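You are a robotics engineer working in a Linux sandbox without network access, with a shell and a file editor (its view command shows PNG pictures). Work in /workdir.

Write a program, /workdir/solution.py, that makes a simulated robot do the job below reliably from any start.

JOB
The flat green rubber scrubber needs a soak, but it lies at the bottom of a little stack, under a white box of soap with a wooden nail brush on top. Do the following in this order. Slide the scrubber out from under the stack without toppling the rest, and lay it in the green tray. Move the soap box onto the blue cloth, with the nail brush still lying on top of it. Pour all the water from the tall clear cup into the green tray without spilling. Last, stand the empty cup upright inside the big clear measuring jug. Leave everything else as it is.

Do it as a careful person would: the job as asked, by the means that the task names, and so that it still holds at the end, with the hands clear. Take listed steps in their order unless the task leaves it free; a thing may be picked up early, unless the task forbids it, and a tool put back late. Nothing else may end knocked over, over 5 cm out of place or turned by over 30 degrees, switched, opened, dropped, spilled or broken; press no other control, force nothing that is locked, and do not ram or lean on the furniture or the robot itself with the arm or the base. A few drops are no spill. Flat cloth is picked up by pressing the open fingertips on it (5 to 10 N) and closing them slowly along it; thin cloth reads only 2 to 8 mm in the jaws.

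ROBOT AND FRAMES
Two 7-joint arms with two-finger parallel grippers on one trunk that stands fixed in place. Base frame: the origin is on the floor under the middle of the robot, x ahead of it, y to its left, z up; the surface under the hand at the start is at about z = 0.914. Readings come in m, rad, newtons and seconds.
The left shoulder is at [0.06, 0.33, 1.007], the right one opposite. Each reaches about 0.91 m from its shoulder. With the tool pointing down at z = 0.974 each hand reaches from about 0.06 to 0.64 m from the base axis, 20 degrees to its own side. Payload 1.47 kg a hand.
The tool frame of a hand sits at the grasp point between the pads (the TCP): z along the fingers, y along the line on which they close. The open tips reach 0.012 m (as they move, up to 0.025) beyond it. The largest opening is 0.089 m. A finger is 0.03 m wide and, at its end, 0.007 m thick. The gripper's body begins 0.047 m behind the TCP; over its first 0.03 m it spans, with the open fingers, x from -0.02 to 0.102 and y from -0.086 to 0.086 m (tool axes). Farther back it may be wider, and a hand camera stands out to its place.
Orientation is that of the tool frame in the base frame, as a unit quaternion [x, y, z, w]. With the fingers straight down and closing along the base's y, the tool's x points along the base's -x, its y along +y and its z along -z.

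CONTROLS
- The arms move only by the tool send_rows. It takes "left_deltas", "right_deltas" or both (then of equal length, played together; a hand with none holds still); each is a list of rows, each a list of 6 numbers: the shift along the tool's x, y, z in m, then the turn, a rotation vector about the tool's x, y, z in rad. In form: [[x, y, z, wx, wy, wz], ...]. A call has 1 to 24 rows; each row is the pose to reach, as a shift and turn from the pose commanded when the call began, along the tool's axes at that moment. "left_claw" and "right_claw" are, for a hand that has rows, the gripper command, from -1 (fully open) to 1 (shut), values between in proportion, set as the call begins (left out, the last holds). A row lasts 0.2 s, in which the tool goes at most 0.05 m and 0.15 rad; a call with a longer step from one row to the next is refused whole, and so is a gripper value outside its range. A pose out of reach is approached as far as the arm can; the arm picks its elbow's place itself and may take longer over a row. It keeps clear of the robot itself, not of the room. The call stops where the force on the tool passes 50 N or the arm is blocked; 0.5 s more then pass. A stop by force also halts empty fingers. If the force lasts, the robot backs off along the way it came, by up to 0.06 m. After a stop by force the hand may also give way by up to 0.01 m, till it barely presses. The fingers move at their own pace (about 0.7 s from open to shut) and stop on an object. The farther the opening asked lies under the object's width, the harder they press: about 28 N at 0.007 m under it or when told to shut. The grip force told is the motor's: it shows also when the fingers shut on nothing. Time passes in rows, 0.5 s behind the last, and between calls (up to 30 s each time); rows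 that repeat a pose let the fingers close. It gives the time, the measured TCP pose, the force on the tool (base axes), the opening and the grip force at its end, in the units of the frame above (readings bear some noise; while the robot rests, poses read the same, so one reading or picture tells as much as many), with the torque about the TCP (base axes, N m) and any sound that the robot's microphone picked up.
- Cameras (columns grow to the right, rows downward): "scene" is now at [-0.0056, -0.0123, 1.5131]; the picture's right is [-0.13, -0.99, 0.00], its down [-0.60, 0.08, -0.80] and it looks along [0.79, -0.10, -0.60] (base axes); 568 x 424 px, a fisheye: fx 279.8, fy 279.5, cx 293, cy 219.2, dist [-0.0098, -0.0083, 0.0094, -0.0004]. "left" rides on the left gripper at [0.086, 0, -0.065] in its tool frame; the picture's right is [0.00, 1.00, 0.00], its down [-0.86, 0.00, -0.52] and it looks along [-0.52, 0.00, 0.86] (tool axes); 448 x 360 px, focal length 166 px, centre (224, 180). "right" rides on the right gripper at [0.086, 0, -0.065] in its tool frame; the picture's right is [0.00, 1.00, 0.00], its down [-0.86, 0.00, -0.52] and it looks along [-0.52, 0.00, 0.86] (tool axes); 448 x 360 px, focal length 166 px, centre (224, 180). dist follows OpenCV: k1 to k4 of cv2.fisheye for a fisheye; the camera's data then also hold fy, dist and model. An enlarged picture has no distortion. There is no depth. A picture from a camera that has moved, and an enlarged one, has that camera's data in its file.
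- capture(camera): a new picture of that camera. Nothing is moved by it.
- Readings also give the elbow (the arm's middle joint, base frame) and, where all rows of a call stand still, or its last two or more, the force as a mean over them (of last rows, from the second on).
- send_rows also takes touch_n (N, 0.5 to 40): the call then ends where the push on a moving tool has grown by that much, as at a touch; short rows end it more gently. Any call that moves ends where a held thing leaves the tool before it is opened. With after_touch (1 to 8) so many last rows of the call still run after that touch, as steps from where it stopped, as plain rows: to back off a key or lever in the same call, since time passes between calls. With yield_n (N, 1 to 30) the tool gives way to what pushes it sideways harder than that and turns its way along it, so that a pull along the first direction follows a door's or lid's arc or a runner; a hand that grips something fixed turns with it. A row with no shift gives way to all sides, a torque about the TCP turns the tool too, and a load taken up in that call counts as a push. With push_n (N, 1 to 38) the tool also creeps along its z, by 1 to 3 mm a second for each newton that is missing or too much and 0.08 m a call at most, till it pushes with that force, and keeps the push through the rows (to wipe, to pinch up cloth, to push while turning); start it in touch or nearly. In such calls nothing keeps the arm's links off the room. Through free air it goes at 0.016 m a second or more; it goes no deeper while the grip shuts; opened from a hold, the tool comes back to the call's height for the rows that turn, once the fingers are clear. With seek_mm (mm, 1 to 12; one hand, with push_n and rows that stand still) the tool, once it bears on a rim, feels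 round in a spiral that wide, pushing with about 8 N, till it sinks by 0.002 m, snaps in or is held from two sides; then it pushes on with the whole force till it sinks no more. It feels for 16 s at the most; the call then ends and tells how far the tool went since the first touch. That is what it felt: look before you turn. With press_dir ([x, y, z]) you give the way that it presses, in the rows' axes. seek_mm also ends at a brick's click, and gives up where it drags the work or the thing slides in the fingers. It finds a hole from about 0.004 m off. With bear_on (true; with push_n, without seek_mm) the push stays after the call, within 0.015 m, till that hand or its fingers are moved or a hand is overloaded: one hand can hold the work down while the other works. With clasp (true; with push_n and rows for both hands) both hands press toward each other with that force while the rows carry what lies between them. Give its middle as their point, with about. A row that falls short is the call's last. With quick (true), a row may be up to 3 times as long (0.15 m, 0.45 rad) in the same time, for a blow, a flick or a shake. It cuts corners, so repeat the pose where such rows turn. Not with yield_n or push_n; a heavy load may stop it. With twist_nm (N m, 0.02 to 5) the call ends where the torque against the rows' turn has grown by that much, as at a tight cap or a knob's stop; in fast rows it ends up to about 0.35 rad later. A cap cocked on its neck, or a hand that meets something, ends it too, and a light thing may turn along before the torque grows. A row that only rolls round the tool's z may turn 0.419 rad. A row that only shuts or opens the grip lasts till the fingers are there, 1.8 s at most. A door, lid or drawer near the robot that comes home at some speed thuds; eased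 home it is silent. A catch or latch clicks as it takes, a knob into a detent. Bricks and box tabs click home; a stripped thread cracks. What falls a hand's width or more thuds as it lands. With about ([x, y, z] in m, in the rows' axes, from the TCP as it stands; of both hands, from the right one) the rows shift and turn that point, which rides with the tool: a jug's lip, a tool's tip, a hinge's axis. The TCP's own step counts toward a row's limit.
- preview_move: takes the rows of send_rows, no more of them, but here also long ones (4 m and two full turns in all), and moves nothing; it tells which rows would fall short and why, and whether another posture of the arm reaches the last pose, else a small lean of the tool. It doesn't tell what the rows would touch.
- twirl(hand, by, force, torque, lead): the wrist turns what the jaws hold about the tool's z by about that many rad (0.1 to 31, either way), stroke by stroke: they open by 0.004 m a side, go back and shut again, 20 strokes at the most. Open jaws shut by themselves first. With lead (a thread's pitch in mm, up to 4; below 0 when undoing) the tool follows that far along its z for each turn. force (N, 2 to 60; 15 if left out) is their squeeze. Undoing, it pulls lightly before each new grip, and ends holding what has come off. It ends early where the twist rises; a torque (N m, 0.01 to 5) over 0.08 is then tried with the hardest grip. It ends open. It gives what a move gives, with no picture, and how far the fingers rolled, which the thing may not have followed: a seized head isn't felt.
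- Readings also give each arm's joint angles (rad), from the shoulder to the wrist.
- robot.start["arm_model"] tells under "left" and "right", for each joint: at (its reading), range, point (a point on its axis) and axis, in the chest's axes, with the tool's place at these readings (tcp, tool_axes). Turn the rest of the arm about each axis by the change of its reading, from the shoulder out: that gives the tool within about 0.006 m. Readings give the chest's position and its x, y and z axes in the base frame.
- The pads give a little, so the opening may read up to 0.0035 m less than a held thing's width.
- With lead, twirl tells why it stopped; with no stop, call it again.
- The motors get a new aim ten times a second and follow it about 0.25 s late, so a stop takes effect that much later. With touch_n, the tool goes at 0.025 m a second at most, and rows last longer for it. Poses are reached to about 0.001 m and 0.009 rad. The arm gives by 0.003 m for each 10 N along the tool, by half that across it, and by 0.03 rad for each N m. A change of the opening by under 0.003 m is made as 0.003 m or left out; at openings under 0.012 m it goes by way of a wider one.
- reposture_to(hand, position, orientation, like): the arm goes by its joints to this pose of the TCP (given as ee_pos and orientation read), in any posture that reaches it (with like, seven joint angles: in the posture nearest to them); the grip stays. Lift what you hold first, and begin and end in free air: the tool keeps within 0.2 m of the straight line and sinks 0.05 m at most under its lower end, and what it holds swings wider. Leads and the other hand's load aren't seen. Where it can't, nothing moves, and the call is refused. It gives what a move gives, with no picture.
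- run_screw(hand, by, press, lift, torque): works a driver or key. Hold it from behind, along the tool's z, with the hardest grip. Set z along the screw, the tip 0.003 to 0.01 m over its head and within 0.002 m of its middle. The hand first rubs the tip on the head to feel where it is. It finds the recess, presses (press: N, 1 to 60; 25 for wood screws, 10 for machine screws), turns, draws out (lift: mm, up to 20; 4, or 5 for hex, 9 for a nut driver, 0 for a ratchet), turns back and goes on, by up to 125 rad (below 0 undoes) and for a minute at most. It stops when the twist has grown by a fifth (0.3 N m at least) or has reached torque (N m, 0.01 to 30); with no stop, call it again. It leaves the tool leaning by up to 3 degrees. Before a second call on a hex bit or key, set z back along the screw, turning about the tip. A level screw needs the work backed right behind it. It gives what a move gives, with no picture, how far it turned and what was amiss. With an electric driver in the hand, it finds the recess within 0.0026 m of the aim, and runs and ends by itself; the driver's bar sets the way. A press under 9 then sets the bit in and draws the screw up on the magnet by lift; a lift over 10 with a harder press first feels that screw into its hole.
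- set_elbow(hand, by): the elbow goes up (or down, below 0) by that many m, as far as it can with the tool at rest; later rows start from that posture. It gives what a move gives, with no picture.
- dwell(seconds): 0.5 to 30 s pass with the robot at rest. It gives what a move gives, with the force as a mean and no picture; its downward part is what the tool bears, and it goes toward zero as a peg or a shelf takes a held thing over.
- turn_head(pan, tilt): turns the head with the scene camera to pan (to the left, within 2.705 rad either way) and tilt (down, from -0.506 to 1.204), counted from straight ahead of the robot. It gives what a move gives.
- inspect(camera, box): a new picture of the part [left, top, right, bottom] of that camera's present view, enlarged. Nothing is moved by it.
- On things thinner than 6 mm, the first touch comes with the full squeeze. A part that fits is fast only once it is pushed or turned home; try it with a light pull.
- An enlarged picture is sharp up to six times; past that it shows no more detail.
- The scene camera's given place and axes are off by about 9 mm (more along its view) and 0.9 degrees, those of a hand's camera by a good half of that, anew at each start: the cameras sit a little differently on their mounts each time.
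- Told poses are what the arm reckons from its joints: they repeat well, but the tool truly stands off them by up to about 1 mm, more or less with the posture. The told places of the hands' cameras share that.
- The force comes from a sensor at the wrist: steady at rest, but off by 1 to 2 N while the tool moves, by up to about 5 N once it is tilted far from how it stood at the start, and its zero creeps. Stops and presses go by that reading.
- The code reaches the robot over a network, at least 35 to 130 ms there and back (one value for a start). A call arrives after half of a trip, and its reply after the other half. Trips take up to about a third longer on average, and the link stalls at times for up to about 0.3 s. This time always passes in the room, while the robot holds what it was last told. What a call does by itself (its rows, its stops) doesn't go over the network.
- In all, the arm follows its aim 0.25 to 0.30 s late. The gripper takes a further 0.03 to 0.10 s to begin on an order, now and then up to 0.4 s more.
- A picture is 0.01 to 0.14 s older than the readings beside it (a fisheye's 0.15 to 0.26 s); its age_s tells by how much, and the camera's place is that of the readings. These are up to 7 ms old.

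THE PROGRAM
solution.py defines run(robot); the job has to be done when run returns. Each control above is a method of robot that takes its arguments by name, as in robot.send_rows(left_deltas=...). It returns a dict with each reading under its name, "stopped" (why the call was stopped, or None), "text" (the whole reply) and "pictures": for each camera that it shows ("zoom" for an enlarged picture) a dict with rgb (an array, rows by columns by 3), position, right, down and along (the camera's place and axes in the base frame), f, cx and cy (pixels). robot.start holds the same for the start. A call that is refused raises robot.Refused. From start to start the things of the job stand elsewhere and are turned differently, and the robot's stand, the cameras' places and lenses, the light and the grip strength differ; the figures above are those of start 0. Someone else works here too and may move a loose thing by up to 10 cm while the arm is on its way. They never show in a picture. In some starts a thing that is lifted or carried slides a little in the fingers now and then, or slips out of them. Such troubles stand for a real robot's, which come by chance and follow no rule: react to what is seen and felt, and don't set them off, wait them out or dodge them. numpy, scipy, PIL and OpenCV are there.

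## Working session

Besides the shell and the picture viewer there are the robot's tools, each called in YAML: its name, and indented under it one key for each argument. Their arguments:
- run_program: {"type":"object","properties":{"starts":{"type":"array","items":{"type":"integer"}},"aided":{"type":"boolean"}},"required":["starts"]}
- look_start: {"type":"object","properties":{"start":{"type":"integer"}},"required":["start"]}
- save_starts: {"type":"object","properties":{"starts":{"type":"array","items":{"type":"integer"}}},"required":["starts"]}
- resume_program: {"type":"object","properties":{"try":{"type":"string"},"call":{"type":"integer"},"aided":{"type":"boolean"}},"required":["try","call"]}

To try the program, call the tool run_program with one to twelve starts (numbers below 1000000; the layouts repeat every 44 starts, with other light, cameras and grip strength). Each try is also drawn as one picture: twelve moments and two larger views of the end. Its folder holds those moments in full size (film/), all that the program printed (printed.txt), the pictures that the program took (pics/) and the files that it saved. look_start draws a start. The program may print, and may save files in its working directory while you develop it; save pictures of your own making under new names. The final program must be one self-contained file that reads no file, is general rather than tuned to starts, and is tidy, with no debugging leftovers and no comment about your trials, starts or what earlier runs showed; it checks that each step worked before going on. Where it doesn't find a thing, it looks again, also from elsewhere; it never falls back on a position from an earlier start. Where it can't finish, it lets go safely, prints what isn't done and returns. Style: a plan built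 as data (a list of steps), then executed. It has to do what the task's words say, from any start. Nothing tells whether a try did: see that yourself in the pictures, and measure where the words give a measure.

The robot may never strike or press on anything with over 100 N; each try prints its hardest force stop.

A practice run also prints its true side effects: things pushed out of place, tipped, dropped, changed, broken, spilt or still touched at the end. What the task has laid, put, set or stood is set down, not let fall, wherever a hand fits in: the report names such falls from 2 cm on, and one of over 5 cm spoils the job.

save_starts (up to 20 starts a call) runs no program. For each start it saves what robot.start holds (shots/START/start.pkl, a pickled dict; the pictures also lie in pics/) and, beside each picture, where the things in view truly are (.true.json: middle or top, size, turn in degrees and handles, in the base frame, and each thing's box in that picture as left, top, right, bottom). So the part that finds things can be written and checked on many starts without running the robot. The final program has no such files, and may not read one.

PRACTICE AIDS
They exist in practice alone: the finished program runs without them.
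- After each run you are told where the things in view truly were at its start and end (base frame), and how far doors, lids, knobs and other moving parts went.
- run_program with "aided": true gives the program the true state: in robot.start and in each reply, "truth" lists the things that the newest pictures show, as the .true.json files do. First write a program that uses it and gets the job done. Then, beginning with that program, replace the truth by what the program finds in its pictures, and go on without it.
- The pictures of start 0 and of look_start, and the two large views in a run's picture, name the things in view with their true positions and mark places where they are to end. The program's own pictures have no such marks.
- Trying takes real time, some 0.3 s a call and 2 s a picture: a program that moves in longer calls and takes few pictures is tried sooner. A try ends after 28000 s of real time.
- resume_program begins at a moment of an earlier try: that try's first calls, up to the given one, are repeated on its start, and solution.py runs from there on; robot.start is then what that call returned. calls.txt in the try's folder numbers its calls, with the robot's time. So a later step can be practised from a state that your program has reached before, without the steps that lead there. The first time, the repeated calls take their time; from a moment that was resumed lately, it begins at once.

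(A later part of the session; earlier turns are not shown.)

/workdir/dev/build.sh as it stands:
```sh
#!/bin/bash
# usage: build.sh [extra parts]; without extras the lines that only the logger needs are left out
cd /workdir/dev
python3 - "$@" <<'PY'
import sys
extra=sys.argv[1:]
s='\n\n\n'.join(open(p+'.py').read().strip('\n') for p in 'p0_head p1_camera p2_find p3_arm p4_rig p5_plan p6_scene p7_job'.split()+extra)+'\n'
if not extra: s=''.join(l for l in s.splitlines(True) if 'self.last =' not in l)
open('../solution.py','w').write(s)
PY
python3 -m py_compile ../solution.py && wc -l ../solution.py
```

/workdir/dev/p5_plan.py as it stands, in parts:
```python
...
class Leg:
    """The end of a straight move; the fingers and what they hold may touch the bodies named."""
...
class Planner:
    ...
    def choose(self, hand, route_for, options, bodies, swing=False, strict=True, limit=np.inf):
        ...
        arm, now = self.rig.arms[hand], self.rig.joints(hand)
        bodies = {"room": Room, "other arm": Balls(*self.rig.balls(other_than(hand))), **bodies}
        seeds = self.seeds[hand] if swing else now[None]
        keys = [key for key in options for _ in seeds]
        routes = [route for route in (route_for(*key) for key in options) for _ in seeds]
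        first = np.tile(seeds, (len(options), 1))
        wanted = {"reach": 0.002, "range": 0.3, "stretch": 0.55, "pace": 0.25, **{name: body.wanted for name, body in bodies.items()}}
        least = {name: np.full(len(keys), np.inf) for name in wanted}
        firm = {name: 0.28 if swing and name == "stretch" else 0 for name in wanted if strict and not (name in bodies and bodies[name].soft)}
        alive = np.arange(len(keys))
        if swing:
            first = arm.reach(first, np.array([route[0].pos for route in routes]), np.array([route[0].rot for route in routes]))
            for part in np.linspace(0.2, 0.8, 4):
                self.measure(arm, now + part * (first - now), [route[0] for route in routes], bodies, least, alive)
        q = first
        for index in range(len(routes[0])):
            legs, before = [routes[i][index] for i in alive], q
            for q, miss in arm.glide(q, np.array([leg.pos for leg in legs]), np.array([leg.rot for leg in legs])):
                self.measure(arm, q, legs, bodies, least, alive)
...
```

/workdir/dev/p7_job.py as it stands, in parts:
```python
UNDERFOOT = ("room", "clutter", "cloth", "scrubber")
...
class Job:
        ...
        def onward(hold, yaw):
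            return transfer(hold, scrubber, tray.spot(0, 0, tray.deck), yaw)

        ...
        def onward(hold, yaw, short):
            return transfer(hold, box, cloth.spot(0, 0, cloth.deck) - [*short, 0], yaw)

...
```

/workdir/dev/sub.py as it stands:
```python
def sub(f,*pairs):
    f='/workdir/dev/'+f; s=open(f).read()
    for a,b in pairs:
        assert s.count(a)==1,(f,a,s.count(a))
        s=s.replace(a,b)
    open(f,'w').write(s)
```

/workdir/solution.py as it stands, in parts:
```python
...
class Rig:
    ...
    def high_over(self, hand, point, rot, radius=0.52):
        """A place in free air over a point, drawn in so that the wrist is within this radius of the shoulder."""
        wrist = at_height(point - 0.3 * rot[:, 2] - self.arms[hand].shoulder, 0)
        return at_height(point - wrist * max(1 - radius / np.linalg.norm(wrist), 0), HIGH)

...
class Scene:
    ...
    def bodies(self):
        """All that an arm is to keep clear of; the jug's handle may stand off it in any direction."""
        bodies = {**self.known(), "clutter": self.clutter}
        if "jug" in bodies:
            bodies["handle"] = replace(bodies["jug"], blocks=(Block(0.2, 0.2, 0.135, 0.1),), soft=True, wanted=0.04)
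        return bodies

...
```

```bash
cd /workdir && sed -n 1080,1400p solution.py
```

```text
    def require(self, *names):
        """The things named; those that the head did not see are looked for from the hands too."""
        missing = [name for name in names if name not in self.seen]
        views = self.roam() + self.overview() if missing else []
        for name in missing:
            if not self.find(name, views):
                raise Trouble(f"the {name} is not to be seen")
            self.seen.add(name)
        return [self.things[name] for name in names]

    def glance(self, hand, point, radius):
        """A view from a parked hand that is turned toward a point for the while."""
        pos, rot = home(hand)
        bearing = np.degrees(np.arctan2(point[1] - pos[1], point[0] - pos[0]))
        self.rig.move(hand, pos, turn_z(np.clip(bearing, -60, 60) if apart(point, pos) > 0.15 else 0) @ rot)
        view = self.rig.look(hand, point, radius)
        self.rig.move(hand, pos, rot)
        return view

    def sight(self, hand, name):
        """Looks at a thing closely, with the other hand's help if need be; tells how far it has moved."""
        thing = self.things[name]
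        before, corners = thing.pose, thing.corners()
        middle = (corners.min(0) + corners.max(0)) / 2
        radius = np.linalg.norm(corners - middle, axis=1).max()
        views = [self.rig.look(hand, middle, radius + 0.03), self.rig.look("scene", middle, radius + 0.09)]
        other = other_than(hand)
        if not (self.find(name, views, just_seen=True)
                or self.rig.parked(other) and self.find(name, [*views, self.glance(other, middle, radius + 0.09)])):
            raise Trouble(f"the {name} is no longer to be seen")
        return apart(thing.pose, before) + 0.025 * np.radians(abs(thing.pose[2] - before[2]))

    def attitude(self, usual, *others):
        """Which of these attitudes a thing is in; where there is doubt, all cameras have a say."""
        if usual in self.seen and not self.doubt:
            return usual
        views, last, fits = self.roam() + self.overview(), self.things[usual].pose, {}
        for name in (usual, *others):
            self.things[name].pose = last
            self.find(name, views[-4:])
            fits[name] = self.find(name, views), self.things[name].pose
            self.things[name].pose = None
        best = max(fits, key=lambda name: fits[name][0])
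        if not fits[best][0]:
            raise Trouble(f"the {usual} is not to be seen")
        self.things[best].pose, self.doubt = fits[best][1], False
        self.seen.add(best)
        return best


UNDERFOOT = ("room", "clutter", "cloth", "scrubber")
CARRY = COUNTER + 0.08
SLACK = 0.04
ATTEMPTS = 10


def pads_at(point, rot, width):
    """The tool pose with the middle of the fingertips over a point and their lowest corner at its height."""
    return point + UP * 0.015 * abs(rot[2, 0]) - tip_reach(width) * rot[:, 2], rot


def box_by_its_sides(box, end, pitch):
    return pads_at(box.spot(0, -0.018 * end, 0.003), tool(box.pose[2] + 90 * end, pitch), 0.061)


def box_from_above(box, end, pitch):
    """The pads on both sides of the box's middle, as far down as the brush under the palm allows."""
    rot = tool(box.pose[2] + 90 * end, pitch)
    return at_height(box.base() - tip_reach(0.061) * rot[:, 2], box.floor + 0.072 - (rot @ PALM_EDGE)[2]), rot


def scrubber_by_its_end(scrubber, skew, pitch):
    return pads_at(scrubber.spot(-0.034, 0.002, 0.003), tool(scrubber.pose[2] + 180 + skew, pitch), 0.072)


def scrubber_by_its_middle(scrubber, side, pitch):
    return pads_at(scrubber.spot(-0.0094, -0.0062, 0.0025), tool(scrubber.pose[2] + 65 + 90 * side, pitch), 0.06)


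def cup_by_its_waist(cup, heading, pitch):
    rot = tool(heading, pitch)
    return cup.spot(0, 0, 0.085) - 0.008 * rot[:, 2], rot


def cup_by_its_rim(cup, heading, pitch):
    """Only the thin ends of the fingers go below the rim, so that they have room to open inside the jug."""
    rot = tool(heading, pitch)
    return cup.spot(0, 0, CUP.height) + 0.009 * rot[:, 2], rot


def fallen_cup_by_its_side(cup, pitch, roll, height=0.085):
    """Pitch, roll and height are those that the tool would have with the cup standing."""
    axes = turn_z(cup.pose[2]) @ FALLEN_CUP.axes
    rot = axes @ tool(0, pitch) @ turn_z(roll)
    return cup.spot(*FALLEN_CUP.origin) + height * axes[:, 2] - 0.008 * rot[:, 2], rot


def as_standing(hold):
    """A hold on the fallen cup, told from the foot and the axes that it stands by."""
    return replace(hold, foot=hold.foot + hold.axes @ FALLEN_CUP.origin, axes=hold.axes @ FALLEN_CUP.axes)


def as_lying(hold):
    """A hold on the upturned cup, told as one on the fallen cup that it is once the fingers point down."""
    up, side = hold.axes[:, 2], np.array([0, 1.0, 0])
    axes = np.column_stack([np.cross(up, side), side, -up]) @ FALLEN_CUP.axes.T
    return replace(hold, foot=hold.foot + CUP.height * up - axes @ FALLEN_CUP.origin, axes=axes)


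def costs(*choices):
    """All combinations of these choices, each of which maps values to costs, with their summed costs."""
    return {values: sum(choice[value] for choice, value in zip(choices, values)) for values in itertools.product(*choices)}


def near(best, spread, step, cost=0.2):
    """Angles about the best one, at a cost that grows to the sides."""
    return {best + off: cost * abs(off) / spread for off in np.arange(-spread, spread + 1, step)}


@dataclass(frozen=True)
class Grasp:
    """A way to take hold of a thing: the tool pose for each option, and the openings that show a good grip."""
    name: str
    pose_for: Callable
    options: dict
    widths: tuple
    lean: float = 0.0


HOLD_BOX = Grasp("box", box_by_its_sides, costs({-1: 0, 1: 0}, {42: 0, 37: 0.3, 48: 0.5}), (0.057, 0.065))
PINCH_SCRUBBER = Grasp("scrubber", scrubber_by_its_end, costs({5: 0, 10: 0.3}, {95: 0, 100: 0.3}), (0.062, 0.082), lean=0.03)
LIFT_SCRUBBER = Grasp("scrubber", scrubber_by_its_middle, costs({-1: 0, 1: 0}, near(90, 10, 10)), (0.056, 0.068))
LIFT_BOX = Grasp("box", box_from_above, costs({-1: 0, 1: 0}, {90: 0, 83: 0.1, 76: 0.35}), (0.057, 0.065))
LIFT_CUP = Grasp("cup", cup_by_its_waist, costs(near(0, 100, 20, 0.1), {20: 0, 14: 0.1}), (0.063, 0.071))
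HANG_CUP = Grasp("cup", cup_by_its_rim, costs(near(0, 60, 30, 0.1), {90: 0, 82: 0.3, 70: 0.6}), (0.068, 0.077))
RAISE_FALLEN_CUP = Grasp("fallen cup", fallen_cup_by_its_side, {(20, 0): 0, (8, 0): 0.1, (35, 0): 0.1, (36, 180): 0.3}, (0.062, 0.072))
LIFT_UPTURNED_CUP = Grasp("upturned cup", cup_by_its_waist, costs(near(0, 100, 20, 0.1), {20: 0, 14: 0.1}), (0.059, 0.068))
FETCH_FALLEN_CUP = Grasp("fallen cup", fallen_cup_by_its_side,
                         costs(near(0, 50, 25), {0: 0, 180: 0}, {0.075: 0, 0.05: 0.1, 0.1: 0.1, 0.03: 0.3}), (0.056, 0.073))


def transfer(hold, thing, foot, yaw):
    """Up, across and down."""
    return [hold.leg(at_height(thing.pose, CARRY), thing.pose[2], UNDERFOOT), hold.leg(at_height(foot, CARRY), yaw),
            hold.leg(foot, yaw, UNDERFOOT)]


def tipped(hold, tray, yaw, roll):
    """The cup rolled about the tool's axis, with its lip over the middle of the tray and as low as is safe."""
    upright = turn_z(yaw) @ hold.axes.T
    axis, side = upright @ turn_z(roll) @ hold.axes[:, 2], np.sign(roll) * upright[:, 1]
    height = np.interp(np.degrees(np.arccos(min(axis[2], 1))), (0, 45, 70, 90, 110), (0.235, 0.18, 0.122, 0.094, 0.08))
    lip = tray.spot(0, 0, height) - 0.008 * side
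    return hold.leg(lip - CUP.rim * unit(axis * axis[2] - UP + 0.001 * side) - CUP.height * axis, yaw, roll=roll)


class Job:
    """The steps of the job and the skills that they share."""

    def __init__(self, robot):
        self.rig = Rig(robot)
        self.scene = Scene(self.rig)
        self.planner = Planner(self.rig)
        self.misses = Counter()
        self.poured = self.cup_lowered = False

    def pick(self, hands, grasp, onward=lambda hold: [], goals={(): 0}, limit=np.inf):
        """Takes hold of a thing in a way that suits the route onward, with the first of these hands that can."""
        rig, scene, thing = self.rig, self.scene, self.scene.things[grasp.name]

        def route_for(option, goal):
            pos, rot = grasp.pose_for(thing, *option)
            hover = pos - 0.08 * rot[:, 2] + grasp.lean * rot[:, 0]
            hold = Hold.of(grasp.name, thing, pos, rot, np.mean(grasp.widths))
            return [Leg(rig.high_over(hand, hover, rot), rot), Leg(hover, rot), Leg(pos, rot, (grasp.name, *UNDERFOOT)), *onward(hold, *goal)]

        options = {option: cost + self.misses[grasp.pose_for, option] for option, cost in grasp.options.items()}
        for hand in hands:
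            try:
                key, posture = self.planner.choose(hand, route_for, costs(options, goals), scene.bodies(), swing=True, limit=limit)
                break
            except NoWay:
                if hand == hands[-1]:
                    raise
        high = route_for(*key)[0]
        self.misses[grasp.pose_for, key[0]] += 1
        rig.swing(hand, high.pos, high.rot, posture)
        for part, pace, guard in ((0, 0.03, None), (0.35, 0.006, 4), (0.7, 0.006, 4), (1, 0.004, 4)):
            if scene.sight(hand, grasp.name) > 0.012:
                self.misses.clear()
                raise Trouble(f"the {grasp.name} has been moved")
            _, hover, goal, *_ = route_for(*key)
            rig.move(hand, hover.pos + part * (goal.pos - hover.pos), goal.rot, pace, guard)
        width = rig.grip(hand, grasp.widths[0] - 0.008)
        if not grasp.widths[0] < width < grasp.widths[1]:
            raise Trouble(f"the {hand} hand did not get hold of the {grasp.name}")
        scene.holds[hand] = Hold.of(grasp.name, thing, *rig.aims[hand], width)
        del self.misses[grasp.pose_for, key[0]]
        return hand

    def still_holds(self, hand):
        return hand in self.scene.holds and abs(self.rig.width(hand) - self.scene.holds[hand].width) < 0.006

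    def bring(self, hand, leg, pace=0.02, guard=None):
        self.rig.move(hand, leg.pos, leg.rot, pace, guard)
        if not self.still_holds(hand):
            raise Trouble(f"the {leg.hold.name} has slipped")

    def carry(self, hand, onward, goals, target=None, legs=-1):
        """Brings what is held over its goal, following the target if that is moved; gives the goal chosen."""
        route_for = partial(onward, self.scene.holds[hand])
        for _ in range(ATTEMPTS):
            goal = self.planner.choose(hand, route_for, goals, self.scene.bodies())[0]
            for leg in route_for(*goal)[:legs]:
                self.bring(hand, leg)
            if target is None or self.scene.sight(hand, target) < 0.012:
                return goal
        raise Trouble(f"the {target} does not stay in place")

    def place(self, hand, onward, goals, target=None, margin=0.016):
        goal = self.carry(hand, onward, goals, target)
        *_, above, down = onward(self.scene.holds[hand], *goal)
        self.bring(hand, above)
        self.land(hand, down, margin)

    def land(self, hand, down, margin=0.016):
        """Comes down to a little above the end of a leg, and from there feels the way."""
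        self.bring(hand, replace(down, pos=down.pos + SLACK * UP), 0.006, guard=4)
        self.set_down(hand, SLACK, margin)

    def set_down(self, hand, height, margin):
        """Lowers what is held through about this height until it rests, and lets go."""
        if not self.rig.lower(hand, height + SLACK):
            raise Trouble(f"there is nothing under the {self.scene.holds[hand].name}")
        self.let_go(hand, self.rig.width(hand) + margin)
        self.withdraw(hand)

    def let_go(self, hand, opening=WIDEST):
        scene = self.scene
        if hand in scene.holds:
            scene.doubt |= not self.still_holds(hand)
            name = scene.holds[hand].name
            thing = scene.known()[name]
            thing.floor = scene.floor_at(name, thing.base())
            del scene.holds[hand]
        if self.rig.width(hand) < opening - 0.003:
            self.rig.grip(hand, opening)

    def put_aside(self, hand, wish=None):
        """Stands what is held on a bare part of the counter."""
        name = self.scene.holds[hand].name
        thing = self.scene.known()[name]
        spots = self.scene.free_spots(name, thing.pose if wish is None else wish)
        goals = costs({index: 0.1 * index for index in range(len(spots))}, near(thing.pose[2], 100, 20, 0.1))
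        self.place(hand, lambda hold, index, yaw: transfer(hold, thing, spots[index], yaw), goals)

    def drag(self, hand, name):
        """Draws a flat thing that cannot be gripped where it lies into the open, with the shut fingertips pressed on it."""
        rig, scene, thing = self.rig, self.scene, self.scene.things[name]
        ways = np.array([0.045 * turn_z(bearing)[:, 0] for bearing in range(0, 360, 15)])
        ends = thing.base() + ways
        way = ways[np.minimum(scene.room(name, ends), ends[:, 0] - scene.front_edge - 0.02).argmax()]

        def route_for(heading):
            top, rot = pads_at(thing.spot(0, 0, thing.deck), tool(heading, 90), 0)
            stops = rig.high_over(hand, top, rot), top + 0.06 * UP, top, top + way
            return [Leg(pos, rot, UNDERFOOT, opening=0) for pos in stops]

        heading, posture = self.planner.choose(hand, route_for, costs(near(0, 90, 30, 0.1)), scene.bodies(), swing=True)
        high, above, top, _ = route_for(*heading)
        rig.swing(hand, high.pos, high.rot, posture)
        rig.grip(hand, 0)
        rig.move(hand, above.pos, above.rot)
        rig.move(hand, top.pos + 0.015 * UP, top.rot, 0.006, guard=4)
        if not rig.lower(hand, 0.021):
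            raise Trouble(f"the {name} is not under the fingers")
        pos, rot = rig.aims[hand]
        rig.follow(hand, [(pos + part * way, rot) for part in np.linspace(-0.3, 1, 24).clip(0)], push=5)
        rig.move(hand, above.pos + way, rot)

    def withdraw(self, hand):
        """Draws an empty hand back and up, and parks it."""
        pos, rot = self.rig.aims[hand]

        def route_for(back, radius):
            clear = pos - back * rot[:, 2]
            return [Leg(clear, rot), Leg(self.rig.high_over(hand, clear, rot, radius), rot)]

        if pos[2] < HIGH - 0.005:
            options = costs({0.08: 0, 0.05: 0.01, 0.0: 0.02}, {0.6: 0, 0.52: 0.01, 0.42: 0.05})
            option = self.planner.choose(hand, route_for, options, self.scene.bodies(), strict=False)[0]
            for leg, pace in zip(route_for(*option), (0.015, 0.04)):
                self.rig.move(hand, leg.pos, leg.rot, pace)
        self.let_go(hand)
        self.rig.go_home(hand)

    def clear_hands(self):
        """Sets down whatever is still held and parks both hands."""
        for hand in sorted(HANDS, key=lambda hand: -HANDS[hand] * self.rig.pose(hand)[0][1]):
            if self.still_holds(hand):
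                with suppress(NoWay):
                    self.put_aside(hand)
            self.leave(hand)

    def leave(self, hand):
        """Lowers anything still held onto whatever lies under it, lets go and parks the hand."""
        if self.still_holds(hand):
            self.rig.lower(hand, self.rig.aims[hand][0][2] - COUNTER)
        self.let_go(hand)
        self.withdraw(hand)

    def stand_back(self):
        self.clear_hands()
        self.scene.refresh()

    def give_up(self):
        for hand in list(self.scene.holds):
            self.leave(hand)

    def survey(self):
```

```bash
cd /workdir && sed -n 1400,1641p solution.py
```

```text
    def survey(self):
        self.rig.face_counter()
        self.clear_hands()
        self.scene.survey()

    def surveyed(self):
        return self.scene.front_edge > 0

    def slide_scrubber(self):
        """The left hand takes the weight of the box, so that it stays behind while the right hand pulls."""
        box, scrubber = self.scene.require("box", "scrubber")
        self.pick(("left",), HOLD_BOX)
        hold, height = self.scene.holds["left"], box.floor + 0.003
        self.scene.sight("left", "scrubber")
        self.bring("left", hold.leg(at_height(box.pose, height), box.pose[2]), 0.002)
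        yaw = box.pose[2] + wrap(scrubber.pose[2] - 12 - box.pose[2], 180)
        try:
            self.ease_box(0.031, height, yaw)
            self.pull_scrubber()
            self.ease_box(0.11, height, yaw)
        except Trouble:
            self.leave("right")
            if self.still_holds("left"):
                self.scene.sight("left", "scrubber")
                if not self.scrubber_is_clear():
                    self.bring("left", hold.leg(at_height(scrubber.spot(0.009, -0.006, 0), height), yaw + 12), 0.005)
                self.set_down("left", height - COUNTER, 0.016)
            raise
        self.set_down("left", height - COUNTER, 0.016)

    def ease_box(self, distance, height, yaw):
        """Moves the held box back along the scrubber until their middles are at least this far apart."""
        things = self.scene.known()
        box, scrubber = things["box"], things["scrubber"]
        back = max(distance - scrubber.flat(box.base()).real, 0)
        foot = at_height(box.pose, height) + turn_z(scrubber.pose[2]) @ [back, 0, 0]
        self.bring("left", self.scene.holds["left"].leg(foot, yaw), 0.004, guard=6)

    def pull_scrubber(self):
        things = self.scene.known()
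        box, scrubber = things["box"], things["scrubber"]

        def pull(hold, veer):
            way = turn_z(scrubber.pose[2] + veer) @ [-1, 0, 0]
            room = (scrubber.pose[0] - self.scene.front_edge - 0.05) / max(-way[0], 0.01)
            length = np.clip(0.12 - scrubber.flat(box.base()).real, 0, max(room, 0))
            return [hold.leg(scrubber.base() + length * way, scrubber.pose[2], (*UNDERFOOT, "box"))]

        veers = costs(near(0, 20, 20, 0.3))
        self.pick(("right",), PINCH_SCRUBBER, pull, veers)
        route_for = partial(pull, self.scene.holds["right"])
        veer = self.planner.choose("right", route_for, veers, self.scene.bodies(), strict=False)[0]
        self.bring("right", route_for(*veer)[0], 0.005, guard=12)
        self.let_go("right")
        self.withdraw("right")

    def scrubber_is_clear(self):
        things = self.scene.known()
        return things["box"].level(things["scrubber"].corners()).min() > 0.005

    def scrubber_is_out(self):
        self.scene.require("box", "scrubber")
        return self.scrubber_is_clear()

    def lay_scrubber(self):
        scrubber, tray = self.scene.require("scrubber", "tray")

        def onward(hold, yaw):
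            return transfer(hold, scrubber, tray.spot(0, 0, tray.deck), yaw)

        goals = costs(near(scrubber.pose[2], 90, 30))
        try:
            hand = self.pick(self.hands_for(scrubber), LIFT_SCRUBBER, onward, goals)
        except NoWay:
            self.drag(self.hands_for(scrubber)[0], "scrubber")
        else:
            self.place(hand, onward, goals, "tray")

    def scrubber_in_tray(self):
        scrubber, tray = self.scene.require("scrubber", "tray")
        return tray.level(scrubber.corners()).max() < 0.003

    def move_box(self):
        """Where no hand reaches both the box and the cloth, one hand first brings the box nearer to the other."""
        box, cloth = self.scene.require("box", "cloth")

        def onward(hold, yaw, short):
            return transfer(hold, box, cloth.spot(0, 0, cloth.deck) - [*short, 0], yaw)

        goals = costs(near(box.pose[2], 120, 30, 0.1), {(0, 0): 0, (0.025, 0): 0.1, (0.05, 0): 0.3, (0.05, 0.035): 0.5})
        try:
            hand = self.pick(("left", "right"), LIFT_BOX, onward, goals)
        except NoWay:
            self.put_aside(self.pick(self.hands_for(box), LIFT_BOX), self.scene.middle())
        else:
            self.place(hand, onward, goals, "cloth")

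    def box_on_cloth(self):
        box, cloth = self.scene.require("box", "cloth")
        return cloth.level(box.corners()).max() < -0.01

    def pour(self):
        cup, tray = self.scene.require("cup", "tray")

        def onward(hold, yaw, sense):
            return [hold.leg(at_height(cup.pose, CARRY), cup.pose[2], UNDERFOOT),
                    *(tipped(hold, tray, yaw, sense * roll) for roll in (0.1, 45, 75, 100, 125))]

        goals = costs(near(cup.pose[2], 100, 25, 0.1), {1: 0, -1: 0})
        hand = self.pick(self.hands_for(cup), LIFT_CUP, onward, goals)
        yaw, sense = self.carry(hand, onward, goals, "tray", legs=2)
        if self.tip(hand, yaw, sense) < 0.3:
            self.tip(hand, yaw, sense)
        self.put_aside(hand, self.scene.middle())

    def tip(self, hand, yaw, sense):
        """Turns the cup mouth down over the tray, lets it drain and rights it; tells how much weight it lost."""
        def roll_through(rolls, pause):
            legs = [tipped(self.scene.holds[hand], self.scene.things["tray"], yaw, sense * roll) for roll in rolls]
            self.rig.sweep(hand, [(leg.pos, leg.rot, 0.045) for leg in legs])
            self.rig.call("dwell", seconds=pause)

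        before = self.rig.weight(hand)
        roll_through(np.r_[0.1:60:5, 60:125.1:2], 4)
        self.poured = self.still_holds(hand)
        roll_through(np.r_[120:0:-7, 0.1], 0.5)
        return before - self.rig.weight(hand)

    def cup_is_empty(self):
        return self.poured

    def turn_over(self, grasp, retell, name, limit=np.inf):
        """Lifts a thing, turns it over a bare place as retell has it, and sets it down there as the thing named."""
        scene, thing = self.scene, self.scene.things[grasp.name]
        spots = scene.free_spots(grasp.name, scene.middle())

        def onward(hold, index, yaw):
            spot, down = spots[index], retell(hold).leg(spots[index], yaw, UNDERFOOT)
            return [hold.leg(at_height(thing.pose, CARRY), thing.pose[2], UNDERFOOT),
                    hold.leg(at_height(spot, CARRY + 0.05), twist(down.rot @ hold.axes)), down.hold.leg(at_height(spot, CARRY), yaw), down]

        goals = costs({index: 0.1 * index for index in range(len(spots))}, near(thing.pose[2], 175, 35, 0.1))
        in_the_open = any(apart(thing.pose, spot) < 0.02 for spot in spots)
        hand = self.pick(self.hands_for(thing), grasp, onward, goals, np.inf if in_the_open else limit)
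        down = onward(scene.holds[hand], *self.carry(hand, onward, goals))[-1]
        scene.holds[hand], thing.pose = replace(down.hold, name=name), None
        self.land(hand, down)

    def right_cup(self, attitude):
        """One move toward standing the cup up: an upturned one is laid down, one in a tight place is laid in the open."""
        if attitude == "upturned cup":
            return self.turn_over(LIFT_UPTURNED_CUP, as_lying, "fallen cup")
        try:
            self.turn_over(RAISE_FALLEN_CUP, as_standing, "cup", limit=1.2)
        except NoWay:
            self.put_aside(self.pick(self.hands_for(self.scene.things[attitude]), FETCH_FALLEN_CUP), self.scene.middle())

    def stand_cup(self):
        """The cup goes at the usual height as far as the jug's side, and only there up and over the rim."""
        attitude = self.scene.attitude("cup", "fallen cup", "upturned cup")
        if attitude != "cup":
            return self.right_cup(attitude)
        cup, jug = self.scene.require("cup", "jug")

        def onward(hold, yaw):
            goal, low, high = jug.spot(0, 0, jug.deck), max(CARRY, cup.floor), COUNTER + JUG.height + SLACK + 0.005
            beside = goal + (cup.base() - goal) * 0.17 / max(apart(cup.pose, goal), 0.17)
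            return [hold.leg(at_height(cup.pose, low), cup.pose[2], UNDERFOOT), hold.leg(at_height(beside, low), yaw),
                    hold.leg(at_height(beside, high), yaw), hold.leg(at_height(goal, high), yaw),
                    hold.leg(goal, yaw, (*UNDERFOOT, "jug", "handle"))]

        goals = costs(near(cup.pose[2], 90, 30, 0.1))
        self.place(self.pick(self.hands_for(jug), HANG_CUP, onward, goals), onward, goals, "jug", margin=0.0065)
        self.cup_lowered = True

    def cup_in_jug(self):
        """Two of three signs: the cup stands nowhere else, it was felt to reach the jug's floor, its rim shows in the jug."""
        jug, = self.scene.require("jug")
        views = [self.rig.look(camera, jug.spot(0, 0, JUG.height), 0.09) for camera in ("scene", self.hands_for(jug)[0])]
        rim = CUP.rim_strength(views, jug.floor + jug.deck, around(jug.pose, (0.02, 0.02, 0), (0.001, 0.001, 1)))
        return sum(("cup" not in self.scene.seen, self.cup_lowered, rim > 0.8)) >= 2

    def put_back(self):
        if not self.scrubber_in_tray():
            self.lay_scrubber()
        elif not self.box_on_cloth():
            self.move_box()

    def all_in_place(self):
        return self.scrubber_in_tray() and self.box_on_cloth()

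    @staticmethod
    def hands_for(thing):
        return sorted(HANDS, key=lambda hand: -HANDS[hand] * thing.pose[1])


@dataclass(frozen=True)
class Step:
    name: str
    act: Callable
    done: Callable


PLAN = [
    Step("look over the counter", Job.survey, Job.surveyed),
    Step("slide the scrubber out from under the stack", Job.slide_scrubber, Job.scrubber_is_out),
    Step("lay the scrubber in the tray", Job.lay_scrubber, Job.scrubber_in_tray),
    Step("move the soap box with the brush onto the cloth", Job.move_box, Job.box_on_cloth),
    Step("pour the water into the tray", Job.pour, Job.cup_is_empty),
    Step("stand the cup in the jug", Job.stand_cup, Job.cup_in_jug),
    Step("see that the scrubber and the box have stayed in place", Job.put_back, Job.all_in_place),
]


def attempt(job, action, name):
    """Tells whether an action ran through without any fault and without answering False."""
    try:
        return action(job) in (None, True)
    except Exception as fault:
        print(f"{name}: {fault}")
        return False


def carry_out(job, step):
    """Tries a step until it is seen to be done; each try ends with the hands clear and a fresh look."""
    for _ in range(ATTEMPTS):
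        attempt(job, step.act, step.name)
        if not any(attempt(job, Job.stand_back, step.name) for _ in range(ATTEMPTS)):
            break
        if attempt(job, step.done, step.name):
            return True
    return False


def run(robot):
    job = Job(robot)
    for index, step in enumerate(PLAN):
        if not carry_out(job, step):
            attempt(job, Job.give_up, step.name)
            print("Not done: " + "; ".join(later.name for later in PLAN[index:]))
            return
    print("The job is done.")
```

```bash
cd /workdir/dev && python3 - <<'PY'
from sub import sub
sub('p5_plan.py',('''        firm = {name: 0.28 if swing and name == "stretch" else 0 for name in wanted if strict and not (name in bodies and bodies[name].soft)}
''','''        firm = {name: 0.28 if swing and name == "stretch" else 0
                for name in wanted if strict and not (name in bodies and bodies[name].soft)}
'''))
sub('p7_job.py',('''            return [Leg(rig.high_over(hand, hover, rot), rot), Leg(hover, rot), Leg(pos, rot, (grasp.name, *UNDERFOOT)), *onward(hold, *goal)]
''','''            return [Leg(rig.high_over(hand, hover, rot), rot), Leg(hover, rot), Leg(pos, rot, (grasp.name, *UNDERFOOT)),
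                    *onward(hold, *goal)]
'''))
PY
./build.sh && cd .. && awk 'length>140' solution.py | wc -l && cp solution.py dev/final_v1.py && md5sum solution.py
```

```text
1643 ../solution.py
0
ba63171f8bbd97ecca0255679deac964  solution.py
```

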